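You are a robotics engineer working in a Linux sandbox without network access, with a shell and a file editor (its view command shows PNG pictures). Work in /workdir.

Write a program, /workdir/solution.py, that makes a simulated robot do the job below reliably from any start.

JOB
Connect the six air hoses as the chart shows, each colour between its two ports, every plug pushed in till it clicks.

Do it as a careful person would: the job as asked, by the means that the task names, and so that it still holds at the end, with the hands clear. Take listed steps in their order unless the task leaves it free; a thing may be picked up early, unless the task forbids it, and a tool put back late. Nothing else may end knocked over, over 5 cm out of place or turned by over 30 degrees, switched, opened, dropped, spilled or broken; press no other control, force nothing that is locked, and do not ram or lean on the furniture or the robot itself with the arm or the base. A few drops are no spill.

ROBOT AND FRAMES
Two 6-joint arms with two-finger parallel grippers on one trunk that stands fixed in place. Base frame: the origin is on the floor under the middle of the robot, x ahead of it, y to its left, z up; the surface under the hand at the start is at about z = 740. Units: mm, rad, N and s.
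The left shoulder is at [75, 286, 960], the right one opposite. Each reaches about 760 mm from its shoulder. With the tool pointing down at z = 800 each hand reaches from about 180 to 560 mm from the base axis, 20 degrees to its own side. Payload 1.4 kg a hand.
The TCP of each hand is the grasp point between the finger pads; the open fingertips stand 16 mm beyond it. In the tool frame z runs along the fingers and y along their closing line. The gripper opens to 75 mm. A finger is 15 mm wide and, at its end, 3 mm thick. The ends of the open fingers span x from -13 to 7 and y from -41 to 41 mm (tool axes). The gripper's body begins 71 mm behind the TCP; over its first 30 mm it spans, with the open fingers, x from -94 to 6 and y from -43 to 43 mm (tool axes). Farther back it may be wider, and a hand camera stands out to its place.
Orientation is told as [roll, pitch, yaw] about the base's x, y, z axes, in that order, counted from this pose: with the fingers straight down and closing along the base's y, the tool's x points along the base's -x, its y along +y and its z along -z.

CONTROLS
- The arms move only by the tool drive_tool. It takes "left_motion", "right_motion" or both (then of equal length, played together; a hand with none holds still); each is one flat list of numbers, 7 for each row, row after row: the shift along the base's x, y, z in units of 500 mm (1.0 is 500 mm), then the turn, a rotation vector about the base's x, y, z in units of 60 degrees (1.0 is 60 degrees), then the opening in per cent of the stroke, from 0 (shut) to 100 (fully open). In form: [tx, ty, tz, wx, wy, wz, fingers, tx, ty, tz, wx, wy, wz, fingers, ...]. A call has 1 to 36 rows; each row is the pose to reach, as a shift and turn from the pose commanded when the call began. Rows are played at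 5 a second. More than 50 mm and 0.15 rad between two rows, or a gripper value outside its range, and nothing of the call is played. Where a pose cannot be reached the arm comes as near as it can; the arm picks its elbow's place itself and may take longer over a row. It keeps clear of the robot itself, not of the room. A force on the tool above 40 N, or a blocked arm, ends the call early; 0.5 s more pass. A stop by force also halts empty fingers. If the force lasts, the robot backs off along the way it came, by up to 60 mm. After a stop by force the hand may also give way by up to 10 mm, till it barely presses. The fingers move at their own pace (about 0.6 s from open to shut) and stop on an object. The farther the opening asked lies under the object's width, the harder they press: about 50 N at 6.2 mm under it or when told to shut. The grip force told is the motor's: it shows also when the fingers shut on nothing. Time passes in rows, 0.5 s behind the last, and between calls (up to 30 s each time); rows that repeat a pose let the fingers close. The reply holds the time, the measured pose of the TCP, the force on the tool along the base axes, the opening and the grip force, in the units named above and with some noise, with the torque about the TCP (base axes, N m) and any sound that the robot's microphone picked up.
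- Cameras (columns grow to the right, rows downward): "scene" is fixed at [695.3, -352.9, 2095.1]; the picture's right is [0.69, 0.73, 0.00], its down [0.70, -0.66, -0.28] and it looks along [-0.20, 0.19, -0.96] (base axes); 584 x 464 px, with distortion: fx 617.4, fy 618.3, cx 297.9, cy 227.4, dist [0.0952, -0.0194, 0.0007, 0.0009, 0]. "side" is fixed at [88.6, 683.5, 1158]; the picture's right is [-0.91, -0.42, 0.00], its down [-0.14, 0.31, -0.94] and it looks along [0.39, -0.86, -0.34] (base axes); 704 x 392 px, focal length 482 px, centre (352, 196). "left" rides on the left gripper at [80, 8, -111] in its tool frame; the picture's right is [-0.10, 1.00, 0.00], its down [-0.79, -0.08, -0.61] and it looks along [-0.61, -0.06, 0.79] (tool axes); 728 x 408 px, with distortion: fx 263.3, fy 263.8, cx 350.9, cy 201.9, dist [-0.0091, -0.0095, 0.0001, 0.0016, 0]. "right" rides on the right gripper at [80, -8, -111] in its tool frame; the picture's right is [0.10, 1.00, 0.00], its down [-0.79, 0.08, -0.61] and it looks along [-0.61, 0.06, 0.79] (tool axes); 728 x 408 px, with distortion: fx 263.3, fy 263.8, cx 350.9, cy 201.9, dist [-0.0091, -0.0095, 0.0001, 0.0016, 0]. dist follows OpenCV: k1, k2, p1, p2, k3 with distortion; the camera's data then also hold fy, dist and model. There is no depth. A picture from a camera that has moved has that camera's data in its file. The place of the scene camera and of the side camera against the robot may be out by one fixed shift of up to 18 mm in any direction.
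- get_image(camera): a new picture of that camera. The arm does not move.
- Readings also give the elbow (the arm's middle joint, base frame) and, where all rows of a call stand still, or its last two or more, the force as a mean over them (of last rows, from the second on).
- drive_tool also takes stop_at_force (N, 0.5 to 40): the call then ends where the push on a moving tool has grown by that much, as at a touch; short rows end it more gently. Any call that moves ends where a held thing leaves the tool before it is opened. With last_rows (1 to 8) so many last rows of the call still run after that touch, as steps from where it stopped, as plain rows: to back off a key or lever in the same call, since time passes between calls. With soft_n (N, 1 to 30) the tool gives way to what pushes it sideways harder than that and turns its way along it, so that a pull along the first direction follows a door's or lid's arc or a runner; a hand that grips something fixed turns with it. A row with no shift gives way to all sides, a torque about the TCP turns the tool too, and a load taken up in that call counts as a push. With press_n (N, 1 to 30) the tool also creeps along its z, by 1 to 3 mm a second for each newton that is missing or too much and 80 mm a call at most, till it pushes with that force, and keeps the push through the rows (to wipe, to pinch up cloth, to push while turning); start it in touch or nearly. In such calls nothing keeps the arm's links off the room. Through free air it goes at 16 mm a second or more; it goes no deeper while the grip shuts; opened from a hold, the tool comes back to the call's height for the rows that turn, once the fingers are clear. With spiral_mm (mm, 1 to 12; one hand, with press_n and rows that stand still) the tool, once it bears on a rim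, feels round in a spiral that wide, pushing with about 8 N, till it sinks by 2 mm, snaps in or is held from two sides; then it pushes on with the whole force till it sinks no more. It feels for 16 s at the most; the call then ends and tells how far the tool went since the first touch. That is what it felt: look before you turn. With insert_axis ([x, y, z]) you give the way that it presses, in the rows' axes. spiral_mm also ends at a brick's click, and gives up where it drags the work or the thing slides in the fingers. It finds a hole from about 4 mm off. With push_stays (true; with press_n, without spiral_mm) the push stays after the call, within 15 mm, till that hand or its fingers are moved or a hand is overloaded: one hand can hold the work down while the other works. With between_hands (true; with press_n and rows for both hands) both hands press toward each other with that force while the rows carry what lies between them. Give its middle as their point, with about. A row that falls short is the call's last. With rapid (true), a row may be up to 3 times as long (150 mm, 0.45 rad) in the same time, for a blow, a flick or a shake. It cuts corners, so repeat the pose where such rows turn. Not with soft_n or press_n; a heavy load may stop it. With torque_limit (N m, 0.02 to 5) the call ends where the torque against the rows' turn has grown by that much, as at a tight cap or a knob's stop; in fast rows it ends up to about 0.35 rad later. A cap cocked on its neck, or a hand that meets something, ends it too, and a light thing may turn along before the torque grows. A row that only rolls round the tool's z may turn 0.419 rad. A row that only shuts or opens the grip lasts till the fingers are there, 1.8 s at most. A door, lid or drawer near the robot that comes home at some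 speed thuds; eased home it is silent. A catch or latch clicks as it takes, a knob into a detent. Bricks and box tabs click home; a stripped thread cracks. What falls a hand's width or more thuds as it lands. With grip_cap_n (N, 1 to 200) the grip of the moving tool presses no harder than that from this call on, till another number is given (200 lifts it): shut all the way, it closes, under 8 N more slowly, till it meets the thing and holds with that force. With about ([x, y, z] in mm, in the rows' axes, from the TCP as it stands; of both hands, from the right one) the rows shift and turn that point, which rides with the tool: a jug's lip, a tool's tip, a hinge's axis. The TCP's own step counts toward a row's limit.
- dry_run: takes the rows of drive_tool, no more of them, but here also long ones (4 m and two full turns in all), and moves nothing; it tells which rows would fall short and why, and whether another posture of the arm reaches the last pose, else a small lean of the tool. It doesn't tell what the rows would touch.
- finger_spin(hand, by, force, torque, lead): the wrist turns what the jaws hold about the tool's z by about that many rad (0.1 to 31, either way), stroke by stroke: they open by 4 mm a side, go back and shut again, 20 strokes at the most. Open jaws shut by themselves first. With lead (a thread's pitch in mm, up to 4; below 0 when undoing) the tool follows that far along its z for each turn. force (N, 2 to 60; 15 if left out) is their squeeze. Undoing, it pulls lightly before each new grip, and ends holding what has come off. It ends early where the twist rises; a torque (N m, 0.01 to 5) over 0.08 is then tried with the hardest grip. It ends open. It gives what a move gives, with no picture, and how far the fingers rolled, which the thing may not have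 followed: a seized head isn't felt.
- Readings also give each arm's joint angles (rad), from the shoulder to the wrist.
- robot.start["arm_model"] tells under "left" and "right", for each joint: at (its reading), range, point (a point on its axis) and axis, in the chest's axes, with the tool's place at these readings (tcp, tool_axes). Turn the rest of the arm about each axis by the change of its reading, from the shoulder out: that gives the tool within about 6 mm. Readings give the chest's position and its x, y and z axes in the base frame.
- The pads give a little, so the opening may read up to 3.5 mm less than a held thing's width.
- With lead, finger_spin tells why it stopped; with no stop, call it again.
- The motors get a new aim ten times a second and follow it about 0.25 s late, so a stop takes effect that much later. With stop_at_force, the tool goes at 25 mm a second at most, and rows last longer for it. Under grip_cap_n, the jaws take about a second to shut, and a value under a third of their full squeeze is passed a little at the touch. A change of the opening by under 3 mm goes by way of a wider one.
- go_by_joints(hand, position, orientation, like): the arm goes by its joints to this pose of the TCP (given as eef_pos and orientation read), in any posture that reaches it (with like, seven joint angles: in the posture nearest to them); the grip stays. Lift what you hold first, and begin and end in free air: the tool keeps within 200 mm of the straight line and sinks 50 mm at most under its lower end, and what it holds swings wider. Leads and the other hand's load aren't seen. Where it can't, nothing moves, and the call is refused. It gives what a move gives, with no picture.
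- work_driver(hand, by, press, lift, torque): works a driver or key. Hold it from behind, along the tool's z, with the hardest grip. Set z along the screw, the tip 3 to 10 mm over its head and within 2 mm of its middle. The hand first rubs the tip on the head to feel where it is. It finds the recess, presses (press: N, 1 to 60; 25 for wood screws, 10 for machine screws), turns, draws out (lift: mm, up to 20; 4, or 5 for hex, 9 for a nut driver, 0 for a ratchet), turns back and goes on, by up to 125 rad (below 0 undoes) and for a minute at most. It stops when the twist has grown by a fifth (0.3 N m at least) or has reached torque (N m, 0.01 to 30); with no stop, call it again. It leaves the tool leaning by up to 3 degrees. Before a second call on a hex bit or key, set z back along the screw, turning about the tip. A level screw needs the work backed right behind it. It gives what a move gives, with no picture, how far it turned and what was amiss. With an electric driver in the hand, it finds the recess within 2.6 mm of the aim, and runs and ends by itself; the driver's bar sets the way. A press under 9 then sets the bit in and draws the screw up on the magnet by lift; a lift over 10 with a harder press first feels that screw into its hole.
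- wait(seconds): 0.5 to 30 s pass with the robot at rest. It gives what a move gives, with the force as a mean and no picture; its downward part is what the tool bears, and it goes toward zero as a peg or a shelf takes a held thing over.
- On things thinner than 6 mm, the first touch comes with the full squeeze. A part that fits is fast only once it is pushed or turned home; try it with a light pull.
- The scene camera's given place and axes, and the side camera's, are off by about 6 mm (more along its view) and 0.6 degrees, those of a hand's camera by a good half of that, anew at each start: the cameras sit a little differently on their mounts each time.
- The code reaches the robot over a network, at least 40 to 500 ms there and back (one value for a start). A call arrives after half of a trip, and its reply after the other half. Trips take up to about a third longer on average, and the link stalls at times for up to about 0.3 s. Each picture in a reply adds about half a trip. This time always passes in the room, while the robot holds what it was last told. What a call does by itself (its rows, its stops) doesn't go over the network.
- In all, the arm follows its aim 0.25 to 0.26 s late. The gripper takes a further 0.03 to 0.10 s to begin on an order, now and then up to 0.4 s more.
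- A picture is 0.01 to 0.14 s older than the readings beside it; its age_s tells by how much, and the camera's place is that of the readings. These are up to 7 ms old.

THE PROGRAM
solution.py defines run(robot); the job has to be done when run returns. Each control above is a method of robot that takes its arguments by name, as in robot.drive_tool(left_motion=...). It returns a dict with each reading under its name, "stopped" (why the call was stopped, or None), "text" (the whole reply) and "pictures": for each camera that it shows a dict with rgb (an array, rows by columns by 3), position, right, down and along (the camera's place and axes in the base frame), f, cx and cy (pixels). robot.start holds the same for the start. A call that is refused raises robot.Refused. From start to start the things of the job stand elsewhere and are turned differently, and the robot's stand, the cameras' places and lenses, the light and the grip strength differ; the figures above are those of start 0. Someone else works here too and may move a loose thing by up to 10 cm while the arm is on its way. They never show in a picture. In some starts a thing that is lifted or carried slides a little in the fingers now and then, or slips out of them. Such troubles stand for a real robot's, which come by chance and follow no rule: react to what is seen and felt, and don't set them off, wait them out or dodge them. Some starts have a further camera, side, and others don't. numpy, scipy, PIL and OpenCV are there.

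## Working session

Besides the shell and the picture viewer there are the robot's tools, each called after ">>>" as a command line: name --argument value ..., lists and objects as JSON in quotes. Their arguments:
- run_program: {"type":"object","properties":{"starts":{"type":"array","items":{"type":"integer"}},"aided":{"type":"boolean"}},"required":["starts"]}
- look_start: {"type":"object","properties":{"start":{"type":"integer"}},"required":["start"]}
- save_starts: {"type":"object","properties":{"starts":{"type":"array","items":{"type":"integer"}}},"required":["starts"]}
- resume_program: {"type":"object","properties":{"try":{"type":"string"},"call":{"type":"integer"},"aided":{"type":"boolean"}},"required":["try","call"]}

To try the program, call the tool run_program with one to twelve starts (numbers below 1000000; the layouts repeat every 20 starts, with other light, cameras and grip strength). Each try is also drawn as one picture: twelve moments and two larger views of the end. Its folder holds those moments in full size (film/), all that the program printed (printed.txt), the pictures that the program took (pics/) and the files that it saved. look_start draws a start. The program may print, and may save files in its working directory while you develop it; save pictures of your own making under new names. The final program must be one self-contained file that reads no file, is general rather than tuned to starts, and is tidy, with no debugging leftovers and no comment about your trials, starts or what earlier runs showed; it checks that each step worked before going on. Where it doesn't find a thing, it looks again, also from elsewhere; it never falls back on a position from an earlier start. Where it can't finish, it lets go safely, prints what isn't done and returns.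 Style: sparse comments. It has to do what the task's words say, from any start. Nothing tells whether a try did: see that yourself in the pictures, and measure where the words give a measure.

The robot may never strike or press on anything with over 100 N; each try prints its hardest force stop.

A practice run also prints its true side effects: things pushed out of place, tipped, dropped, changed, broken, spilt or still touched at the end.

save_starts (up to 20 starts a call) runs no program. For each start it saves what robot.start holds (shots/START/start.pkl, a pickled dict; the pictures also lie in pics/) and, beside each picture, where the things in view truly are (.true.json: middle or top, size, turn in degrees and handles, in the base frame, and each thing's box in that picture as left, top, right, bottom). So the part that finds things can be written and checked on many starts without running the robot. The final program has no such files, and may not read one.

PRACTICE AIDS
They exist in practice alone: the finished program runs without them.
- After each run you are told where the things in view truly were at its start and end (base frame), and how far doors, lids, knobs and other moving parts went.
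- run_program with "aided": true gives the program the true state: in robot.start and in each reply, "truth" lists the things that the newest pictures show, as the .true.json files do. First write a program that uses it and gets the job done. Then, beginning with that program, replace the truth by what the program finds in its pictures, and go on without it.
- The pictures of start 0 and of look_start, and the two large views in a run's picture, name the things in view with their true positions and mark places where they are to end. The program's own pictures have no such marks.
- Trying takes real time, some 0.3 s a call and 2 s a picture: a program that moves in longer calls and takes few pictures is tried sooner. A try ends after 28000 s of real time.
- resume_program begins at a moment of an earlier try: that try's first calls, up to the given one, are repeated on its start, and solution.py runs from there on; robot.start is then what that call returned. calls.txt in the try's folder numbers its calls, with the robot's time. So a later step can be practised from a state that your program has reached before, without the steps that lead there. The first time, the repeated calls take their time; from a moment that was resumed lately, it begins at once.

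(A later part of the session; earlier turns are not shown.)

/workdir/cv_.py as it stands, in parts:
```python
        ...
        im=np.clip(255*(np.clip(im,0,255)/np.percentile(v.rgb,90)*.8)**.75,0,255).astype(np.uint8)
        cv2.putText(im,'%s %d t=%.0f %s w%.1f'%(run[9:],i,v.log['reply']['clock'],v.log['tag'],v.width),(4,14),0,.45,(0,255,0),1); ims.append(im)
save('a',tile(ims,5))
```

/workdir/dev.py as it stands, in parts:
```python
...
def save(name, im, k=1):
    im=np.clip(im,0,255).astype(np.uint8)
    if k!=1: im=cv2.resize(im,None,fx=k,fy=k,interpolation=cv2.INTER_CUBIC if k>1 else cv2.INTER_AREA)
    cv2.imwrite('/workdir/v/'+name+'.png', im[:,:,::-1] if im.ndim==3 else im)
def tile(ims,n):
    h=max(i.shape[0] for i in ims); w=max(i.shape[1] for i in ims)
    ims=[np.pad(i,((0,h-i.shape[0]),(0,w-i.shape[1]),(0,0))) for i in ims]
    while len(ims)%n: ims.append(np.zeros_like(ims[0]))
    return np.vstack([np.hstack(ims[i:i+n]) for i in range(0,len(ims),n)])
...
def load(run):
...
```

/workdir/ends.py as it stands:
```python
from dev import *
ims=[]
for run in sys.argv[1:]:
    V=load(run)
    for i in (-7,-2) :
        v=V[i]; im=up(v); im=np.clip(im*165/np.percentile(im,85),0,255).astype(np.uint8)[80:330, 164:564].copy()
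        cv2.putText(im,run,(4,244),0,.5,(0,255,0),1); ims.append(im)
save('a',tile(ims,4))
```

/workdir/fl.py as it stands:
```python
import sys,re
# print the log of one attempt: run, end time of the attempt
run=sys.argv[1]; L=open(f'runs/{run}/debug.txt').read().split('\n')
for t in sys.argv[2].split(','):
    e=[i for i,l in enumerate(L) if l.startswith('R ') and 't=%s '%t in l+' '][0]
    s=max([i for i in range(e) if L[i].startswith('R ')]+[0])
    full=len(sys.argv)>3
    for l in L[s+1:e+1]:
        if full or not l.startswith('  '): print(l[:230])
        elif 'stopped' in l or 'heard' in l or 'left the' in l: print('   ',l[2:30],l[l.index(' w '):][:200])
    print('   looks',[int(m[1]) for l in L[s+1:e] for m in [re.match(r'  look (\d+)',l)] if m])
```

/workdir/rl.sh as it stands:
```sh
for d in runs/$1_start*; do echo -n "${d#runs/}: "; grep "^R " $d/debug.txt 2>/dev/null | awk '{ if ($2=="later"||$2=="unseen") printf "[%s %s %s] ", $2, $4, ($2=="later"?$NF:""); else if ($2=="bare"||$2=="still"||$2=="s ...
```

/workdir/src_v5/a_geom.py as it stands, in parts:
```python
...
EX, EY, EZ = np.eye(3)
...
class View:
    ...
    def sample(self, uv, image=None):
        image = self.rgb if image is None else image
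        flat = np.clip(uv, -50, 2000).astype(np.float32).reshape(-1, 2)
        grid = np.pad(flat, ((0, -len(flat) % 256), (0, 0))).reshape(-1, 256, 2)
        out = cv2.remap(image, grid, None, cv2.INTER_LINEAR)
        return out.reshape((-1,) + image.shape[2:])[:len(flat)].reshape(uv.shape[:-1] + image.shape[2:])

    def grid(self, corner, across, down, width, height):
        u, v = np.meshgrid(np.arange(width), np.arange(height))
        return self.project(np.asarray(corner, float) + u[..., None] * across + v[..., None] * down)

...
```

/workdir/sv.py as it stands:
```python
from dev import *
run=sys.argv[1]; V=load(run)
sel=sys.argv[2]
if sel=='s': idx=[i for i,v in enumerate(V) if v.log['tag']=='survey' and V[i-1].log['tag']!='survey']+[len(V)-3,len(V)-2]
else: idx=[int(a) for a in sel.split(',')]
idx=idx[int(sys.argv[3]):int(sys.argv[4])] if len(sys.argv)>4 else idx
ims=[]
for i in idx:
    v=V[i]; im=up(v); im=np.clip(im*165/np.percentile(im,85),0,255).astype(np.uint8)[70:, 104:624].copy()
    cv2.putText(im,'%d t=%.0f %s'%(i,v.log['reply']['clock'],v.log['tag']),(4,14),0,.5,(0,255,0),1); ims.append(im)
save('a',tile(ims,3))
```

>>> run_program --starts '[60,61,62,65,70,73,75,76,78,79]'

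```text
start 60: the program ran to its end; ended at 1187 s after 799 calls; force stops 0; side effects: none; picture: runs/014_start60/film.png
truly, at the start (base frame, mm): red air hose middle [322.0, 211.0, 744.0]; red hose plug middle [418.0, 152.0, 747.0], turned -104.0 degrees; red hose plug middle [434.0, 220.0, 747.0], turned -104.0 degrees; blue air hose middle [301.0, 8.0, 745.0]; blue hose plug middle [398.0, -40.0, 759.0], turned -95.0 degrees; blue hose plug middle [415.0, 42.0, 747.0], turned -89.0 degrees; black air hose middle [391.0, -68.0, 749.0]; black hose plug middle [484.0, -34.0, 749.0], turned 96.0 degrees; black hose plug middle [471.0, -1.0, 747.0], turned 141.0 degrees; blue air hose middle [359.0, -74.0, 747.0]; blue hose plug middle [463.0, -109.0, 747.0], turned -127.0 degrees; blue hose plug middle [432.0, -156.0, 747.0], turned -120.0 degrees; black air hose middle [293.0, -281.0, 744.0]; black hose plug middle [393.0, -232.0, 747.0], turned -80.0 degrees; black hose plug middle [402.0, -285.0, 747.0], turned -75.0 degrees; yellow air hose middle [282.0, -355.0, 745.0]
truly, at the end (base frame, mm): red air hose middle [439.0, 96.0, 774.0]; red hose plug middle [534.0, -10.0, 785.0], turned -91.0 degrees; red hose plug middle [534.0, 200.0, 785.0], turned -89.0 degrees; blue air hose middle [435.0, 44.0, 770.0]; blue hose plug middle [534.0, -46.0, 785.0], turned -91.0 degrees; blue hose plug middle [534.0, 135.0, 785.0], turned -90.0 degrees; black air hose middle [433.0, -18.0, 769.0]; black hose plug middle [534.0, 55.0, 784.0], turned 89.0 degrees; black hose plug middle [534.0, -82.0, 785.0], turned 90.0 degrees; blue air hose middle [449.0, -224.0, 773.0]; blue hose plug middle [533.0, -118.0, 784.0], turned -89.0 degrees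; blue hose plug middle [533.0, -335.0, 784.0], turned -91.0 degrees; black air hose middle [434.0, -212.0, 780.0]; black hose plug middle [532.0, -154.0, 784.0], turned -89.0 degrees; black hose plug middle [533.0, -254.0, 784.0], turned -93.0 degrees; yellow air hose middle [439.0, -211.0, 768.0]
Not done: no yellow plug is in port FEED.

start 61: the program ran to its end; ended at 671 s after 520 calls; force stops 0; side effects: none; picture: runs/014_start61/film.png
truly, at the start (base frame, mm): red air hose middle [393.0, 273.0, 744.0]; red hose plug middle [497.0, 231.0, 747.0], turned -94.0 degrees; red hose plug middle [502.0, 301.0, 747.0], turned -94.0 degrees; blue air hose middle [304.0, 109.0, 744.0]; blue hose plug middle [415.0, 89.0, 747.0], turned -82.0 degrees; blue hose plug middle [405.0, 159.0, 747.0], turned -82.0 degrees; black air hose middle [348.0, -68.0, 744.0]; black hose plug middle [455.0, -82.0, 747.0], turned -80.0 degrees; black hose plug middle [453.0, -38.0, 747.0], turned -91.0 degrees; blue air hose middle [400.0, -24.0, 749.0]; blue hose plug middle [488.0, -72.0, 747.0], turned 74.0 degrees; blue hose plug middle [461.0, -106.0, 759.0], turned 26.0 degrees; black air hose middle [344.0, -232.0, 746.0]; black hose plug middle [439.0, -174.0, 747.0], turned -76.0 degrees; black hose plug middle [454.0, -228.0, 748.0], turned -71.0 degrees; yellow air hose middle [409.0, -284.0, 750.0]
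truly, at the end (base frame, mm): red air hose middle [439.0, 146.0, 773.0]; red hose plug middle [534.0, 40.0, 785.0], turned -91.0 degrees; red hose plug middle [534.0, 250.0, 785.0], turned -89.0 degrees; blue air hose middle [436.0, 95.0, 768.0]; blue hose plug middle [534.0, 4.0, 785.0], turned -91.0 degrees; blue hose plug middle [534.0, 185.0, 785.0], turned -89.0 degrees; black air hose middle [431.0, 38.0, 773.0]; black hose plug middle [534.0, -32.0, 785.0], turned -90.0 degrees; black hose plug middle [534.0, 105.0, 785.0], turned -90.0 degrees; blue air hose middle [440.0, -177.0, 778.0]; blue hose plug middle [534.0, -284.0, 785.0], turned 88.0 degrees; blue hose plug middle [534.0, -69.0, 785.0], turned 93.0 degrees; black air hose middle [429.0, -156.0, 768.0]; black hose plug middle [534.0, -104.0, 785.0], turned -90.0 degrees; black hose plug middle [534.0, -205.0, 785.0], turned -90.0 degrees; yellow air hose middle [438.0, -245.0, 779.0]

start 62: the program ran to its end; ended at 878 s after 528 calls; force stops 0; side effects: none; picture: runs/014_start62/film.png
truly, at the start (base frame, mm): red air hose middle [302.0, 236.0, 747.0]; red hose plug middle [389.0, 166.0, 753.0], turned -112.0 degrees; red hose plug middle [409.0, 219.0, 748.0], turned -117.0 degrees; blue air hose middle [391.0, 239.0, 744.0]; blue hose plug middle [500.0, 209.0, 747.0], turned -87.0 degrees; blue hose plug middle [495.0, 280.0, 747.0], turned -89.0 degrees; black air hose middle [378.0, 127.0, 744.0]; black hose plug middle [468.0, 61.0, 747.0], turned -108.0 degrees; black hose plug middle [490.0, 127.0, 747.0], turned -108.0 degrees; blue air hose middle [347.0, -27.0, 744.0]; blue hose plug middle [457.0, -6.0, 747.0], turned -98.0 degrees; blue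 hose plug middle [448.0, -76.0, 747.0], turned -98.0 degrees; black air hose middle [390.0, -148.0, 744.0]; black hose plug middle [498.0, -120.0, 747.0], turned -94.0 degrees; black hose plug middle [494.0, -189.0, 747.0], turned -94.0 degrees; yellow air hose middle [298.0, -273.0, 744.0]
truly, at the end (base frame, mm): red air hose middle [438.0, 194.0, 769.0]; red hose plug middle [534.0, 91.0, 785.0], turned -93.0 degrees; red hose plug middle [531.0, 299.0, 785.0], turned -86.0 degrees; blue air hose middle [436.0, 149.0, 771.0]; blue hose plug middle [534.0, 55.0, 785.0], turned -92.0 degrees; blue hose plug middle [534.0, 235.0, 785.0], turned -90.0 degrees; black air hose middle [433.0, 87.0, 764.0]; black hose plug middle [534.0, 18.0, 785.0], turned -90.0 degrees; black hose plug middle [534.0, 155.0, 785.0], turned -89.0 degrees; blue air hose middle [441.0, -125.0, 771.0]; blue hose plug middle [534.0, -18.0, 785.0], turned -89.0 degrees; blue hose plug middle [534.0, -235.0, 785.0], turned -91.0 degrees; black air hose middle [430.0, -108.0, 767.0]; black hose plug middle [534.0, -54.0, 785.0], turned -89.0 degrees; black hose plug middle [534.0, -155.0, 785.0], turned -90.0 degrees; yellow air hose middle [439.0, -195.0, 774.0]

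start 65: the program ran to its end; ended at 760 s after 452 calls; force stops 0; side effects: none; picture: runs/014_start65/film.png
truly, at the start (base frame, mm): red air hose middle [362.0, 365.0, 744.0]; red hose plug middle [464.0, 319.0, 747.0], turned -96.0 degrees; red hose plug middle [471.0, 389.0, 747.0], turned -96.0 degrees; blue air hose middle [309.0, 222.0, 744.0]; blue hose plug middle [421.0, 213.0, 747.0], turned -76.0 degrees; blue hose plug middle [404.0, 281.0, 747.0], turned -76.0 degrees; black air hose middle [324.0, 101.0, 744.0]; black hose plug middle [431.0, 69.0, 747.0], turned -89.0 degrees; black hose plug middle [429.0, 139.0, 747.0], turned -89.0 degrees; blue air hose middle [335.0, -37.0, 744.0]; blue hose plug middle [431.0, 17.0, 747.0], turned -76.0 degrees; blue hose plug middle [448.0, -51.0, 747.0], turned -76.0 degrees; black air hose middle [283.0, -160.0, 744.0]; black hose plug middle [363.0, -80.0, 747.0], turned -63.0 degrees; black hose plug middle [394.0, -142.0, 747.0], turned -63.0 degrees; yellow air hose middle [359.0, -275.0, 744.0]
truly, at the end (base frame, mm): red air hose middle [439.0, 245.0, 775.0]; red hose plug middle [534.0, 140.0, 785.0], turned -91.0 degrees; red hose plug middle [534.0, 350.0, 785.0], turned -89.0 degrees; blue air hose middle [435.0, 195.0, 771.0]; blue hose plug middle [534.0, 104.0, 785.0], turned -91.0 degrees; blue hose plug middle [534.0, 285.0, 785.0], turned -89.0 degrees; black air hose middle [432.0, 136.0, 768.0]; black hose plug middle [534.0, 68.0, 785.0], turned -90.0 degrees; black hose plug middle [534.0, 205.0, 785.0], turned -90.0 degrees; blue air hose middle [441.0, -73.0, 769.0]; blue hose plug middle [534.0, 31.0, 785.0], turned -88.0 degrees; blue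 hose plug middle [534.0, -184.0, 785.0], turned -92.0 degrees; black air hose middle [429.0, -54.0, 770.0]; black hose plug middle [534.0, -4.0, 785.0], turned -90.0 degrees; black hose plug middle [534.0, -105.0, 785.0], turned -90.0 degrees; yellow air hose middle [439.0, -144.0, 773.0]

start 70: the program ran to its end; ended at 671 s after 429 calls; force stops 0; side effects: none; picture: runs/014_start70/film.png
truly, at the start (base frame, mm): red air hose middle [329.0, 425.0, 744.0]; red hose plug middle [411.0, 350.0, 747.0], turned -114.0 degrees; red hose plug middle [440.0, 414.0, 747.0], turned -114.0 degrees; blue air hose middle [390.0, 264.0, 744.0]; blue hose plug middle [499.0, 237.0, 747.0], turned -86.0 degrees; blue hose plug middle [494.0, 306.0, 747.0], turned -86.0 degrees; black air hose middle [375.0, 148.0, 744.0]; black hose plug middle [484.0, 122.0, 747.0], turned -85.0 degrees; black hose plug middle [478.0, 192.0, 747.0], turned -85.0 degrees; blue air hose middle [333.0, 18.0, 744.0]; blue hose plug middle [428.0, 84.0, 747.0], turned -72.0 degrees; blue hose plug middle [442.0, 12.0, 747.0], turned -73.0 degrees; black air hose middle [243.0, 6.0, 744.0]; black hose plug middle [355.0, 2.0, 748.0], turned -108.0 degrees; black hose plug middle [334.0, -60.0, 747.0], turned -109.0 degrees; yellow air hose middle [352.0, -265.0, 744.0]
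truly, at the end (base frame, mm): red air hose middle [439.0, 296.0, 775.0]; red hose plug middle [534.0, 190.0, 785.0], turned -91.0 degrees; red hose plug middle [534.0, 400.0, 785.0], turned -90.0 degrees; blue air hose middle [435.0, 245.0, 770.0]; blue hose plug middle [534.0, 155.0, 784.0], turned -92.0 degrees; blue hose plug middle [534.0, 335.0, 785.0], turned -89.0 degrees; black air hose middle [432.0, 187.0, 768.0]; black hose plug middle [534.0, 118.0, 785.0], turned -91.0 degrees; black hose plug middle [534.0, 255.0, 785.0], turned -90.0 degrees; blue air hose middle [442.0, -26.0, 769.0]; blue hose plug middle [534.0, 82.0, 785.0], turned -89.0 degrees; blue hose plug middle [534.0, -135.0, 785.0], turned -91.0 degrees; black air hose middle [441.0, -15.0, 773.0]; black hose plug middle [534.0, -55.0, 785.0], turned -91.0 degrees; black hose plug middle [534.0, 46.0, 785.0], turned -89.0 degrees; yellow air hose middle [440.0, -87.0, 773.0]

start 73: the program ran to its end; ended at 548 s after 443 calls; force stops 0; side effects: none; picture: runs/014_start73/film.png
truly, at the start (base frame, mm): red air hose middle [360.0, 396.0, 744.0]; red hose plug middle [454.0, 336.0, 747.0], turned -104.0 degrees; red hose plug middle [471.0, 404.0, 747.0], turned -104.0 degrees; blue air hose middle [358.0, 305.0, 744.0]; blue hose plug middle [431.0, 220.0, 747.0], turned -121.0 degrees; blue hose plug middle [467.0, 280.0, 747.0], turned -121.0 degrees; black air hose middle [345.0, 90.0, 744.0]; black hose plug middle [457.0, 92.0, 747.0], turned -71.0 degrees; black hose plug middle [435.0, 158.0, 747.0], turned -71.0 degrees; blue air hose middle [366.0, -13.0, 746.0]; blue hose plug middle [468.0, 27.0, 747.0], turned -85.0 degrees; blue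 hose plug middle [474.0, -26.0, 747.0], turned -80.0 degrees; black air hose middle [316.0, -72.0, 746.0]; black hose plug middle [419.0, -111.0, 747.0], turned -127.0 degrees; black hose plug middle [394.0, -146.0, 747.0], turned -116.0 degrees; yellow air hose middle [389.0, -283.0, 744.0]
truly, at the end (base frame, mm): red air hose middle [439.0, 245.0, 773.0]; red hose plug middle [534.0, 140.0, 785.0], turned -91.0 degrees; red hose plug middle [534.0, 350.0, 785.0], turned -89.0 degrees; blue air hose middle [435.0, 194.0, 770.0]; blue hose plug middle [534.0, 104.0, 785.0], turned -91.0 degrees; blue hose plug middle [534.0, 285.0, 785.0], turned -89.0 degrees; black air hose middle [432.0, 137.0, 767.0]; black hose plug middle [534.0, 68.0, 785.0], turned -91.0 degrees; black hose plug middle [534.0, 205.0, 785.0], turned -90.0 degrees; blue air hose middle [440.0, -78.0, 779.0]; blue hose plug middle [534.0, -185.0, 785.0], turned 89.0 degrees; blue hose plug middle [534.0, 31.0, 785.0], turned 92.0 degrees; black air hose middle [430.0, -55.0, 766.0]; black hose plug middle [534.0, -4.0, 784.0], turned -90.0 degrees; black hose plug middle [534.0, -105.0, 785.0], turned -90.0 degrees; yellow air hose middle [438.0, -145.0, 774.0]

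start 75: the program ran to its end; ended at 591 s after 437 calls; force stops 0; side effects: none; picture: runs/014_start75/film.png
truly, at the start (base frame, mm): red air hose middle [261.0, 312.0, 744.0]; red hose plug middle [363.0, 267.0, 747.0], turned -96.0 degrees; red hose plug middle [370.0, 336.0, 747.0], turned -96.0 degrees; blue air hose middle [305.0, 200.0, 744.0]; blue hose plug middle [401.0, 144.0, 747.0], turned -102.0 degrees; blue hose plug middle [416.0, 212.0, 747.0], turned -102.0 degrees; black air hose middle [341.0, 43.0, 746.0]; black hose plug middle [449.0, 19.0, 747.0], turned -85.0 degrees; black hose plug middle [446.0, 77.0, 747.0], turned -90.0 degrees; blue air hose middle [315.0, 12.0, 744.0]; blue hose plug middle [419.0, 54.0, 747.0], turned -86.0 degrees; blue hose plug middle [424.0, -16.0, 747.0], turned -86.0 degrees; black air hose middle [328.0, -223.0, 746.0]; black hose plug middle [426.0, -168.0, 747.0], turned -78.0 degrees; black hose plug middle [436.0, -225.0, 748.0], turned -72.0 degrees; yellow air hose middle [327.0, -281.0, 746.0]
truly, at the end (base frame, mm): red air hose middle [389.0, 196.0, 774.0]; red hose plug middle [484.0, 90.0, 785.0], turned -91.0 degrees; red hose plug middle [484.0, 300.0, 785.0], turned -90.0 degrees; blue air hose middle [385.0, 146.0, 772.0]; blue hose plug middle [484.0, 54.0, 785.0], turned -92.0 degrees; blue hose plug middle [484.0, 235.0, 785.0], turned -89.0 degrees; black air hose middle [426.0, 36.0, 790.0]; black hose plug middle [484.0, 17.0, 785.0], turned -86.0 degrees; black hose plug middle [483.0, 154.0, 785.0], turned 86.0 degrees; blue air hose middle [390.0, -120.0, 777.0]; blue hose plug middle [484.0, -18.0, 785.0], turned -91.0 degrees; blue hose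 plug middle [484.0, -234.0, 785.0], turned -93.0 degrees; black air hose middle [400.0, -99.0, 768.0]; black hose plug middle [483.0, -54.0, 784.0], turned -91.0 degrees; black hose plug middle [483.0, -154.0, 785.0], turned -93.0 degrees; yellow air hose middle [389.0, -192.0, 774.0]

start 76: the program ran to its end; ended at 631 s after 403 calls; force stops 0; side effects: none; picture: runs/014_start76/film.png
truly, at the start (base frame, mm): red air hose middle [266.0, 159.0, 743.0]; red hose plug middle [376.0, 141.0, 747.0], turned -81.0 degrees; red hose plug middle [365.0, 210.0, 747.0], turned -81.0 degrees; blue air hose middle [346.0, 116.0, 745.0]; blue hose plug middle [459.0, 110.0, 747.0], turned -75.0 degrees; blue hose plug middle [439.0, 177.0, 747.0], turned -75.0 degrees; black air hose middle [377.0, 10.0, 744.0]; black hose plug middle [488.0, -2.0, 747.0], turned -78.0 degrees; black hose plug middle [474.0, 67.0, 747.0], turned -78.0 degrees; blue air hose middle [336.0, -154.0, 744.0]; blue hose plug middle [433.0, -96.0, 747.0], turned -77.0 degrees; blue hose plug middle [448.0, -164.0, 747.0], turned -77.0 degrees; black air hose middle [360.0, -241.0, 744.0]; black hose plug middle [470.0, -217.0, 747.0], turned -96.0 degrees; black hose plug middle [463.0, -286.0, 747.0], turned -96.0 degrees; yellow air hose middle [360.0, -360.0, 744.0]
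truly, at the end (base frame, mm): red air hose middle [439.0, 145.0, 776.0]; red hose plug middle [534.0, 40.0, 785.0], turned -91.0 degrees; red hose plug middle [534.0, 250.0, 785.0], turned -90.0 degrees; blue air hose middle [435.0, 95.0, 770.0]; blue hose plug middle [534.0, 4.0, 785.0], turned -91.0 degrees; blue hose plug middle [534.0, 185.0, 785.0], turned -89.0 degrees; black air hose middle [431.0, 37.0, 771.0]; black hose plug middle [534.0, -32.0, 785.0], turned -91.0 degrees; black hose plug middle [533.0, 105.0, 785.0], turned -89.0 degrees; blue air hose middle [441.0, -177.0, 773.0]; blue hose plug middle [534.0, -68.0, 785.0], turned -89.0 degrees; blue hose plug middle [534.0, -285.0, 785.0], turned -91.0 degrees; black air hose middle [430.0, -160.0, 765.0]; black hose plug middle [534.0, -105.0, 785.0], turned -88.0 degrees; black hose plug middle [534.0, -205.0, 785.0], turned -89.0 degrees; yellow air hose middle [439.0, -245.0, 774.0]

start 78: the program ran to its end; ended at 1082 s after 728 calls; force stops 0; side effects: none; picture: runs/014_start78/film.png
truly, at the start (base frame, mm): red air hose middle [347.0, 375.0, 744.0]; red hose plug middle [450.0, 332.0, 747.0], turned -94.0 degrees; red hose plug middle [455.0, 402.0, 747.0], turned -94.0 degrees; blue air hose middle [334.0, 182.0, 745.0]; blue hose plug middle [446.0, 188.0, 748.0], turned -69.0 degrees; blue hose plug middle [415.0, 266.0, 747.0], turned -61.0 degrees; black air hose middle [369.0, 120.0, 746.0]; black hose plug middle [470.0, 71.0, 747.0], turned -98.0 degrees; black hose plug middle [479.0, 145.0, 747.0], turned -96.0 degrees; blue air hose middle [373.0, -4.0, 744.0]; blue hose plug middle [484.0, 11.0, 747.0], turned -101.0 degrees; blue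 hose plug middle [472.0, -58.0, 747.0], turned -101.0 degrees; black air hose middle [311.0, -159.0, 744.0]; black hose plug middle [391.0, -80.0, 747.0], turned -64.0 degrees; black hose plug middle [422.0, -143.0, 747.0], turned -64.0 degrees; yellow air hose middle [283.0, -274.0, 744.0]
truly, at the end (base frame, mm): red air hose middle [439.0, 245.0, 773.0]; red hose plug middle [534.0, 140.0, 785.0], turned -91.0 degrees; red hose plug middle [534.0, 350.0, 785.0], turned -89.0 degrees; blue air hose middle [435.0, 196.0, 768.0]; blue hose plug middle [534.0, 105.0, 785.0], turned -92.0 degrees; blue hose plug middle [534.0, 285.0, 785.0], turned -89.0 degrees; black air hose middle [431.0, 137.0, 769.0]; black hose plug middle [534.0, 68.0, 785.0], turned -91.0 degrees; black hose plug middle [533.0, 205.0, 785.0], turned -89.0 degrees; blue air hose middle [458.0, -84.0, 776.0]; blue hose plug middle [534.0, -185.0, 785.0], turned -82.0 degrees; blue hose plug middle [534.0, 31.0, 785.0], turned -87.0 degrees; black air hose middle [432.0, -62.0, 764.0]; black hose plug middle [534.0, -4.0, 784.0], turned -90.0 degrees; black hose plug middle [532.0, -104.0, 784.0], turned -92.0 degrees; yellow air hose middle [439.0, -148.0, 773.0]

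start 79: the program ran to its end; ended at 533 s after 387 calls; force stops 0; side effects: none; picture: runs/014_start79/film.png
truly, at the start (base frame, mm): red air hose middle [300.0, 368.0, 744.0]; red hose plug middle [360.0, 274.0, 747.0], turned -130.0 degrees; red hose plug middle [405.0, 328.0, 747.0], turned -130.0 degrees; blue air hose middle [270.0, 188.0, 744.0]; blue hose plug middle [359.0, 120.0, 747.0], turned -109.0 degrees; blue hose plug middle [382.0, 186.0, 747.0], turned -110.0 degrees; black air hose middle [346.0, 158.0, 747.0]; black hose plug middle [444.0, 102.0, 747.0], turned -95.0 degrees; black hose plug middle [450.0, 172.0, 747.0], turned -95.0 degrees; blue air hose middle [314.0, -16.0, 744.0]; blue hose plug middle [424.0, -38.0, 747.0], turned -120.0 degrees; blue hose plug middle [390.0, -99.0, 747.0], turned -119.0 degrees; black air hose middle [256.0, -199.0, 744.0]; black hose plug middle [355.0, -146.0, 747.0], turned -80.0 degrees; black hose plug middle [367.0, -215.0, 747.0], turned -80.0 degrees; yellow air hose middle [329.0, -362.0, 744.0]
truly, at the end (base frame, mm): red air hose middle [389.0, 196.0, 776.0]; red hose plug middle [484.0, 90.0, 785.0], turned -91.0 degrees; red hose plug middle [484.0, 300.0, 785.0], turned -89.0 degrees; blue air hose middle [385.0, 145.0, 769.0]; blue hose plug middle [484.0, 54.0, 785.0], turned -91.0 degrees; blue hose plug middle [484.0, 235.0, 785.0], turned -89.0 degrees; black air hose middle [383.0, 96.0, 771.0]; black hose plug middle [484.0, 18.0, 785.0], turned -91.0 degrees; black hose plug middle [484.0, 154.0, 785.0], turned -88.0 degrees; blue air hose middle [391.0, -125.0, 771.0]; blue hose plug middle [484.0, -18.0, 785.0], turned -89.0 degrees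; blue hose plug middle [484.0, -235.0, 785.0], turned -91.0 degrees; black air hose middle [380.0, -106.0, 767.0]; black hose plug middle [484.0, -54.0, 785.0], turned -90.0 degrees; black hose plug middle [484.0, -155.0, 785.0], turned -90.0 degrees; yellow air hose middle [389.0, -195.0, 774.0]
```

```bash
cd /workdir; bash rl.sh 014; python ends.py 014_start60 014_start62 014_start75 014_start78
```

```text
014_start60: SHUT:0.0 D:0.5 OPEN:1.3 C:3.2 [later 'A', 6.0] IN:4.9 mv-B:17.1?@308 mv-B:17.3@353 mv-B:18.1@394 mv-B:16.8@432 B:0.0 AIR:0.0 P:0.0 V:0.3!@599 A:4.4 mv-OUT:8.3@687 OUT:0.0 V:0.3 mv-FEED:19.1?@807 mv-FEED:9.9?@834 mv-FEED:11.1@881 mv-FEED:23.1?@913 FEED:6.5?@941 mv-FEED:25.5?@970 FEED:24.0?@997 mv-FEED:24.4?@1026 FEED:12.8?@1053 FEED:11.8?@1080 FEED:19.3?@1108 FEED:18.9?@1134 mv-FEED:22.2?@1162 
014_start61: OPEN:3.4?@73 OUT:0.0 A:0.0 [later 'B', 11.9] P:0.0 AIR:4.8 D:0.5 mv-SHUT:12.5@323 SHUT:0.0 [later 'V', 9.0] OPEN:7.2 C:0.7 IN:0.7 B:0.0 FEED:8.3 V:1.6 
014_start62: SHUT:0.0 D:0.0 C:0.0 OPEN:0.1 IN:0.0 B:0.2 P:0.0 AIR:0.0 V:0.0 FEED:0.8 A:0.1 mv-OUT:8.3@610 mv-OUT:11.5@649 mv-OUT:14.9@690 mv-OUT:17.9@729 mv-OUT:22.2@770 mv-OUT:25.2@808 OUT:0.0 
014_start65: OUT:0.0 A:0.0 B:-0.0 IN:0.0 C:0.0 OPEN:0.0 P:-0.0 AIR:0.3 D:0.0 SHUT:9.7?@541 mv-SHUT:11.0@587 SHUT:0.3 V:0.2 FEED:2.4 
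014_start70: OUT:0.0 A:0.0 IN:0.8 B:1.1 C:0.0 OPEN:0.0 P:0.0 AIR:0.4 [later 'D', 9.7] V:0.0 FEED:7.1 mv-D:8.8@549 SHUT:0.0 D:6.1 
014_start73: SHUT:0.1 D:0.5 [later 'C', 7.1] IN:0.0 B:3.6?@183 B:7.1 A:0.0 OUT:0.0 P:0.0 AIR:1.7 FEED:0.0 V:4.7 C:6.2 mv-OPEN:16.7@495 OPEN:-0.0 
014_start75: SHUT:0.0 D:0.0 FEED:0.0 V:4.7!@189 V:1.8 OPEN:1.1 C:8.4 IN:0.4 mv-B:19.2@383 B:3.1 A:0.5 OUT:0.2 P:0.0 AIR:0.0 
014_start76: IN:0.0 B:0.6 SHUT:-0.0 mv-D:9.7@227 D:1.0 OPEN:0.0 C:0.5 OUT:0.0 A:5.1 P:-0.0 AIR:0.1 V:0.0 FEED:1.4 
014_start78: OUT:0.0 A:0.0 B:0.0 IN:-0.0 C:0.0!@258 P:0.0 AIR:1.3 SHUT:0.0 mv-D:8.8@414 D:0.4 FEED:0.0 V:0.2 mv-OPEN:12.4@594 C:0.0 mv-OPEN:16.3@672 mv-OPEN:18.1@717 mv-OPEN:23.2@766 OPEN:4.7?@797 OPEN:4.8!@839 OPEN:3.8?@865 OPEN:9.4?@894 OPEN:6.5?@922 OPEN:7.1?@946 mv-OPEN:24.1@989 OPEN:20.5 
014_start79: C:0.0 OPEN:0.0 SHUT:0.0 D:0.0 IN:0.0 B:0.0 A:0.9 OUT:6.6 P:0.0 AIR:1.9 V:0.0 FEED:2.9 
```

View /workdir/v/a.png

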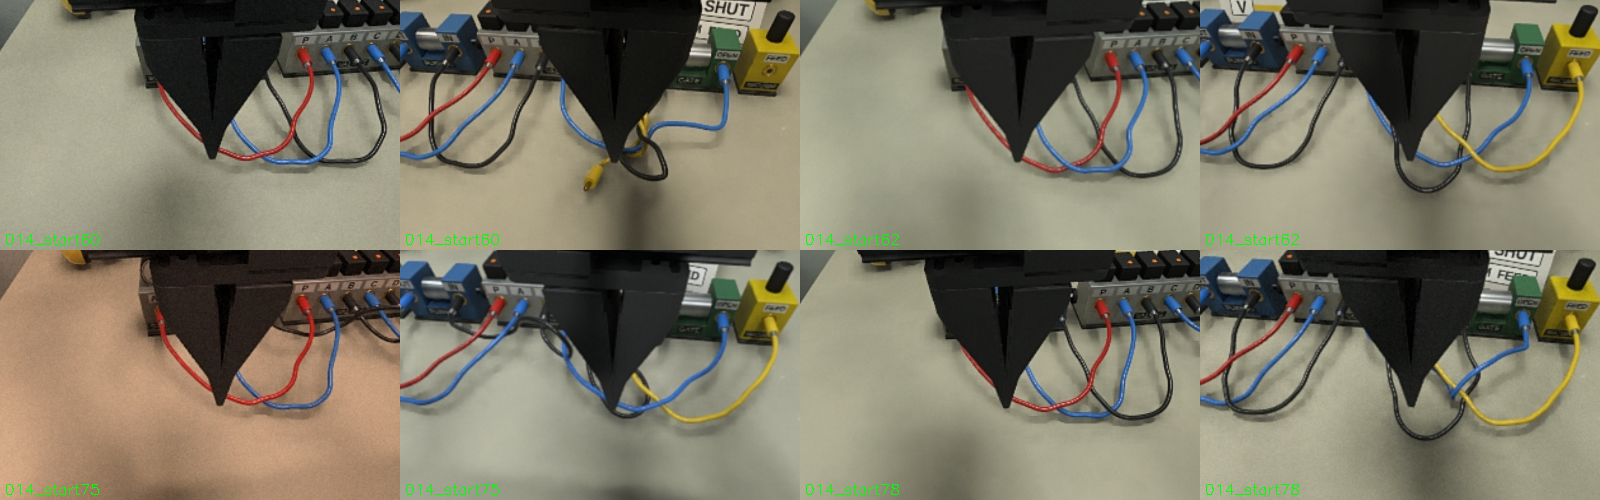

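```bash
cd /workdir && python fl.py 014_start60 599,807,834,881,913,941,970,997,1026,1053,1080 | cut -c1-200 | grep -v '^ loose\|^ nose\|^ exit'
```

```text
 plan FEED True right part [-170.94 -273.58    7.     -1.67    0.  ] score 0.86 cost 0.0 met 0.0 hit 0.0 in 0.0 -10 28.0 0 24 0 False entry [0. 0. 0.]
 plan V True right part [ -95.65 -278.87    8.71   -1.56   -0.08] score 0.81 cost 0.3 met 0.0 hit 0.0 in 0.0 -13 28.0 0 24 0 False entry [0. 0. 0.]
 refit [ -95.92 -281.65    8.45   -1.53   -0.15] 0.80
 refit [ -96.5  -281.41    8.02   -1.53   -0.16] 0.72
 beside [ 0.82  0.83 14.71]
 short [-1.52  0.09  0.82] [-1.8  0.2  1.3]
 width 12.6
 spot [-158.    -21.41    7.      0.      0.  ]
R V r cost 0.3 connect  FAILED t=599 
   looks [118, 119, 120, 121, 122, 123, 124, 125]
 mate 0.8189666593955877 [ -86.31 -101.46   28.09    6.77    0.1 ] 0.24393841434348634
 plan FEED True right part [ -86.31 -101.46   28.09    6.77    0.1 ] score 0.24 cost 26.2 met 10.6 hit 0.0 in 1.3 -10 28.0 14 21 -3 False entry [  8.39 -15.93   0.  ]
 plan FEED False right part [-149.31  -54.05   12.6    -0.51    0.  ] score 0.00 cost 19.1 met 3.9 hit 0.0 in 1.7 -7 12 0 21 0 False entry [8.16 2.34 0.  ]
 beside [-0.25  0.68 15.06]
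 short [ 2.06 -0.01  2.79] [-0.9 -0.6  3. ]
 width 10.4
R FEED r cost 19.1 move MISSED  t=807 
   looks [160, 161, 162, 163, 164, 165, 166]
 mate 0.5712444088460239 [ -95.38 -107.7    40.15    0.57    0.05] 0.4590142643556703
 plan FEED True right part [ -95.38 -107.7    40.15    0.57    0.05] score 0.46 cost 21.6 met 19.1 hit 0.0 in 0.6 -10 28.0 -14 21 3 False entry [ 3.24 -5.05  0.  ]
 plan FEED False right part [ -95.38 -107.7    40.15    0.57    0.05] score 0.46 cost 9.9 met 2.1 hit 0.0 in 0.6 -2 12 0 21 0 False entry [ 3.24 -5.05  0.  ]
 refit [ -96.82 -108.11   40.16    0.56    0.07] 0.47
 refit [ -97.96 -108.62   40.09    0.58    0.05] 0.46
 beside [ 0.69 -0.94 11.51]
 short [0.59 1.21 2.86] [-3.5 -0.7  2.2]
 width 5.0
R FEED r cost 9.9 move MISSED  t=834 
   looks [167, 168, 169, 170, 171, 172, 173]
 mate 0.4347067895464125 [-171.66  -50.83    9.23    3.03    0.07] 0.7179000225474774
 plan FEED False right part [-169.36  -93.73   21.6    -0.63    0.  ] score 0.00 cost 11.1 met 0.4 hit 0.0 in 0.0 -7 12 0 21 0 False entry [0. 0. 0.]
 beside [ 0.05 -1.48 14.06]
 short [-0.64  0.39  1.29] [-0.1  0.   0.5]
 width 5.0
 spot [ -98.   -304.      7.     -1.01    0.  ]
    drive call 567 t=873.1 right  w 5.0 22.5 {'step': 25, 'stop_at_force': 14} stopped in row 23 (right hand): the force on the tool changed by as much as was asked; the 
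R FEED r cost 11.1 move   t=881 
   looks [174, 175, 176, 177, 178, 179, 180]
 mate 0.6264258270139583 [ -90.26 -125.47   42.02   -2.93    0.34] 0.4975231839997917
 plan FEED False right part [ -90.26 -125.47   42.02   -2.93    0.34] score 0.50 cost 23.1 met 11.8 hit 0.0 in 1.7 -2 28.0 0 21 0 True entry [ 15.5  -15.09   0.  ]
 refit [ -90.6  -125.64   42.1    -2.86    0.31] 0.43
 refit [ -94.88 -117.48   42.06   -2.7     0.3 ] 0.63
 beside [ 3.11 -2.19 16.75]
 short [ 2.57 -0.83  2.4 ] [ 0.9 -1.4  2.7]
 width 4.7
R FEED r cost 23.1 move MISSED  t=913 
   looks [181, 182, 183, 184, 185, 186, 187]
 mate 0.6730235711843192 [-113.48 -123.36   48.8     0.14   -0.1 ] 0.6132423815712437
 plan FEED True right part [-113.48 -123.36   48.8     0.14   -0.1 ] score 0.61 cost 6.5 met 4.6 hit 0.0 in 0.8 -13 28.0 0 21 3 False entry [-5.94 -0.85  0.  ]
 refit [-113.44 -122.98   48.64    0.24   -0.1 ] 0.55
 refit [-114.   -122.68   48.66    0.27   -0.03] 0.42
 beside [ 0.32 -1.26 14.77]
 short [-0.01 -0.14  1.21] [1.4 1.  1.9]
 width 6.8
R FEED r cost 6.5 connect MISSED FAILED t=941 
   looks [188, 189, 190, 191, 192, 193, 194]
 mate 0.6125368318406798 [-100.18 -121.91   43.39   -2.86    0.03] 0.5410259908749008
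 plan FEED False right part [-100.18 -121.91   43.39   -2.86    0.03] score 0.54 cost 25.5 met 14.8 hit 0.0 in 1.7 -10 12 0 21 0 True entry [  6.56 -23.09   0.  ]
 refit [-100.1  -122.3    43.23   -2.84    0.01] 0.57
 refit [-105.8  -115.16   43.08   -2.8     0.  ] 0.68
 beside [ 3.42 -2.64 15.39]
 short [ 2.64 -2.25  3.57] [ 1.6 -2.9  2.5]
 width 4.7
R FEED r cost 25.5 move MISSED  t=970 
   looks [195, 196, 197, 198, 199, 200, 201]
 mate 0.845724936916655 [ -91.52 -101.26    7.      0.19    0.  ] 0.4528471809195098
 plan FEED True right part [ -91.52 -101.26    7.      0.19    0.  ] score 0.45 cost 24.0 met 17.6 hit 0.4 in 1.5 -13 28.0 -14 21 3 False entry [-8.16 10.65  0.  ]
 plan FEED False right part [-157.63  -94.25   16.     -0.82    0.  ] score 0.00 cost 24.8 met 11.2 hit 0.0 in 0.8 -7 12 0 21 0 False entry [0.31 8.48 0.  ]
 refit [ -91.48 -102.29    7.      0.08    0.  ] 0.33
 refit [ -92.39 -100.42    7.      0.08    0.  ] 0.31
 beside [-2.    0.74 13.19]
 short [-0.02  0.85  0.47] [-1.9  1.6  6.6]
 width 5.0
R FEED r cost 24.0 connect MISSED FAILED t=997 
   looks [202, 203, 204, 205, 206, 207, 208]
 mate 0.6224551180585414 [-102.77 -124.14   48.52   -2.89   -0.01] 0.5854396928324637
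 plan FEED False right part [-102.77 -124.14   48.52   -2.89   -0.01] score 0.59 cost 24.4 met 7.2 hit 0.0 in 1.7 -10 28.0 0 21 0 True entry [  6.   -23.24   0.  ]
 refit [-104.83 -124.31   48.02   -2.81    0.01] 0.53
 refit [-106.7  -124.73   47.99   -2.86    0.07] 0.55
 beside [ 0.93 -1.07 12.72]
 short [2.52 0.56 1.33] [-1.2 -0.6  0. ]
 width 4.3
R FEED r cost 24.4 move MISSED  t=1026 
   looks [209, 210, 211, 212, 213, 214, 215]
 mate 0.787225372365349 [-114.69 -126.77   46.92    0.06    0.04] 0.6349635109788246
 plan FEED True right part [-114.69 -126.77   46.92    0.06    0.04] score 0.63 cost 12.8 met 5.0 hit 0.0 in 1.1 -13 28.0 0 18 0 False entry [-11.98  -0.7    0.  ]
 plan FEED False right part [-158.41  -96.32   35.34   -1.02    0.  ] score 0.00 cost 19.5 met 0.4 hit 0.0 in -0.0 -7 28.0 0 21 0 False entry [0. 0. 0.]
 refit [-114.14 -125.87   46.87    0.1     0.01] 0.59
 refit [-116.7  -126.18   46.45    0.16    0.02] 0.49
 beside [ 2.1   0.99 14.82]
 short [-0.12 -0.73  1.43] [0.1 0.  2.2]
 width 8.3
R FEED r cost 12.8 connect MISSED FAILED t=1053 
   looks [216, 217, 218, 219, 220, 221, 222]
 mate 0.6723811839825847 [-53.46 -94.78  40.05   6.64  -0.04] 0.43281616417592844
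 plan FEED True right part [-53.46 -94.78  40.05   6.64  -0.04] score 0.43 cost 11.8 met 1.0 hit 1.1 in 0.0 -13 34 14 24 0 False entry [0. 0. 0.]
 plan FEED False right part [-53.46 -94.78  40.05   6.64  -0.04] score 0.43 cost 24.8 met 1.9 hit 1.6 in 0.4 -10 28.0 0 21 0 False entry [-5.62 -2.09  0.  ]
 refit [-51.25 -95.21  39.94   6.57  -0.04] 0.48
 refit [-50.39 -95.45  40.46   6.59   0.04] 0.33
 beside [-0.88 -1.17 14.71]
 short [ 0.45 -0.28  0.93] [-0.6 -0.7  1.8]
 width 5.0
R FEED r cost 11.8 connect MISSED FAILED t=1080 
   looks [223, 224, 225, 226, 227, 228, 229]
```

```bash
cd /workdir && python fl.py 014_start60 599 full | sed -n '/ nose \[/,$p' | cut -c1-220; python sv.py 014_start60 120,125,126,151,153,158,161,175,177,182,184,224
```

```text
 nose [-32.15   0.    28.69]
  drive call 387 t=581.7 right at [ -62.09 -102.79   52.82] [ -4.37 -26.7    1.15] lag [ 5.31 12.93  2.7 ] [ 3.84 -1.3   1.01] F [-4.1 -3.9  2. ] w 12.6 49.9 {'step': 25}  
  look 125 call 388 right marks 20 tcp [ -61.87 -107.39   50.83] [ -4.87 -26.59   1.11] slack [ 0.4  -3.09  0.07] [-0.34  0.08 -0.17] cpu 0.1
 spot [-158.    -21.41    7.      0.      0.  ]
  drive call 389 t=593.4 right at [-168.91  -32.8    31.55] [ -4.53 -29.41   1.56] lag [-4.05 11.55 -0.57] [3.93 1.44 0.73] F [ 2.3 -3.8  3.3] w 12.2 50.4 {'step': 25, 'stop_at_force': 14}  
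  drive call 390 t=594.7 right at [-168.33  -27.16   22.59] [ -1.61 -29.18   0.23] lag [-8.72 17.24 -4.42] [5.37 2.61 1.22] F [-1.8 -5.3 17.6] w 12.2 49.8 {'step': 6.0}  
  drive call 391 t=596.1 right at [-167.92  -15.52   23.44] [  2.14 -29.01  -0.96] lag [-9.12  5.44 -5.52] [2.09 2.46 0.57] F [-3.3 -2.2 16.9] w 42.5 0.7 {'opening': 42, 'hold': 1}  
  drive call 392 t=598.0 right at [-211.23  -16.68  137.95] [  1.17 -28.09  -0.58] lag [3.36 1.12 2.22] [ 0.83 -0.94  0.08] F [ 0.6 -0.5 -2.1] w 42.5 0.0 {'step': 30}  
  drive call 393 t=599.4 right at [-210.84  -16.58  138.52] [  1.22 -28.09  -0.75] lag [2.96 1.02 1.62] [ 0.78 -0.94  0.22] F [ 1.8  1.1 -0.4] w 0.0 33.7 {'opening': 0, 'hold': 1}  
R V r cost 0.3 connect  FAILED t=599 
   looks [118, 119, 120, 121, 122, 123, 124, 125]
```

View /workdir/v/a.png

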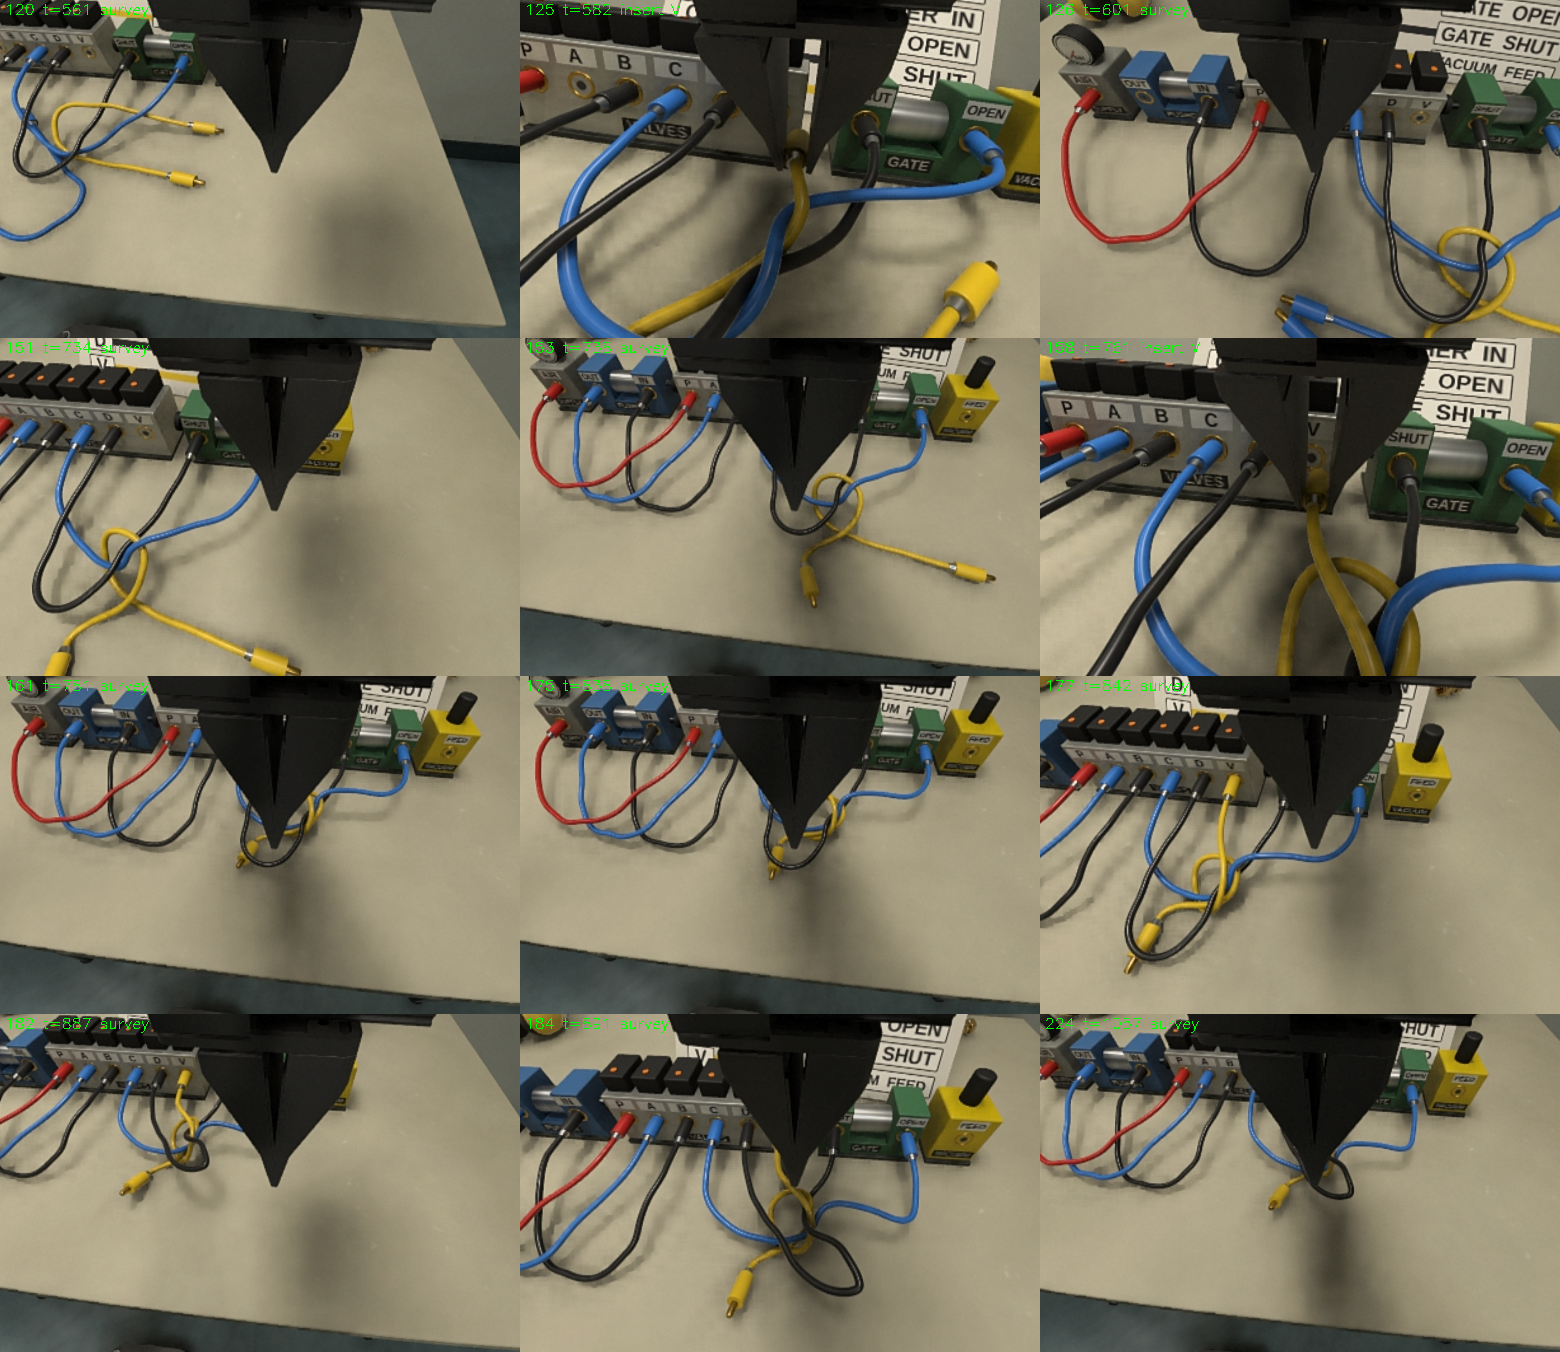

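```bash
cd /workdir && cat > zv.py <<'E'
from dev import *
# zv.py RUN i,j,k x y [half] : top-down rectified crops round (x,y) at z=20
run=sys.argv[1]; V=load(run); x,y=float(sys.argv[3]),float(sys.argv[4]); H=int(sys.argv[5]) if len(sys.argv)>5 else 170
ims=[]; k=260/H*1.0
for i in [int(a) for a in sys.argv[2].split(',')]:
    v=V[i]; im=v.sample(v.grid([x+H*.75,y+H,15],-EY/k,-EX/k,int(2*H*k),int(1.5*H*k)))
    im=np.clip(im*170/np.percentile(im,85),0,255).astype(np.uint8).copy()
    cv2.putText(im,'%d t=%.0f'%(i,v.log['reply']['clock']),(4,14),0,.5,(0,255,0),1); ims.append(im)
save('a',tile(ims,3))
E
python zv.py 014_start60 4,19,20,27,36,118,120,126,151 -120 -170 190
```

```text
(no output)
```

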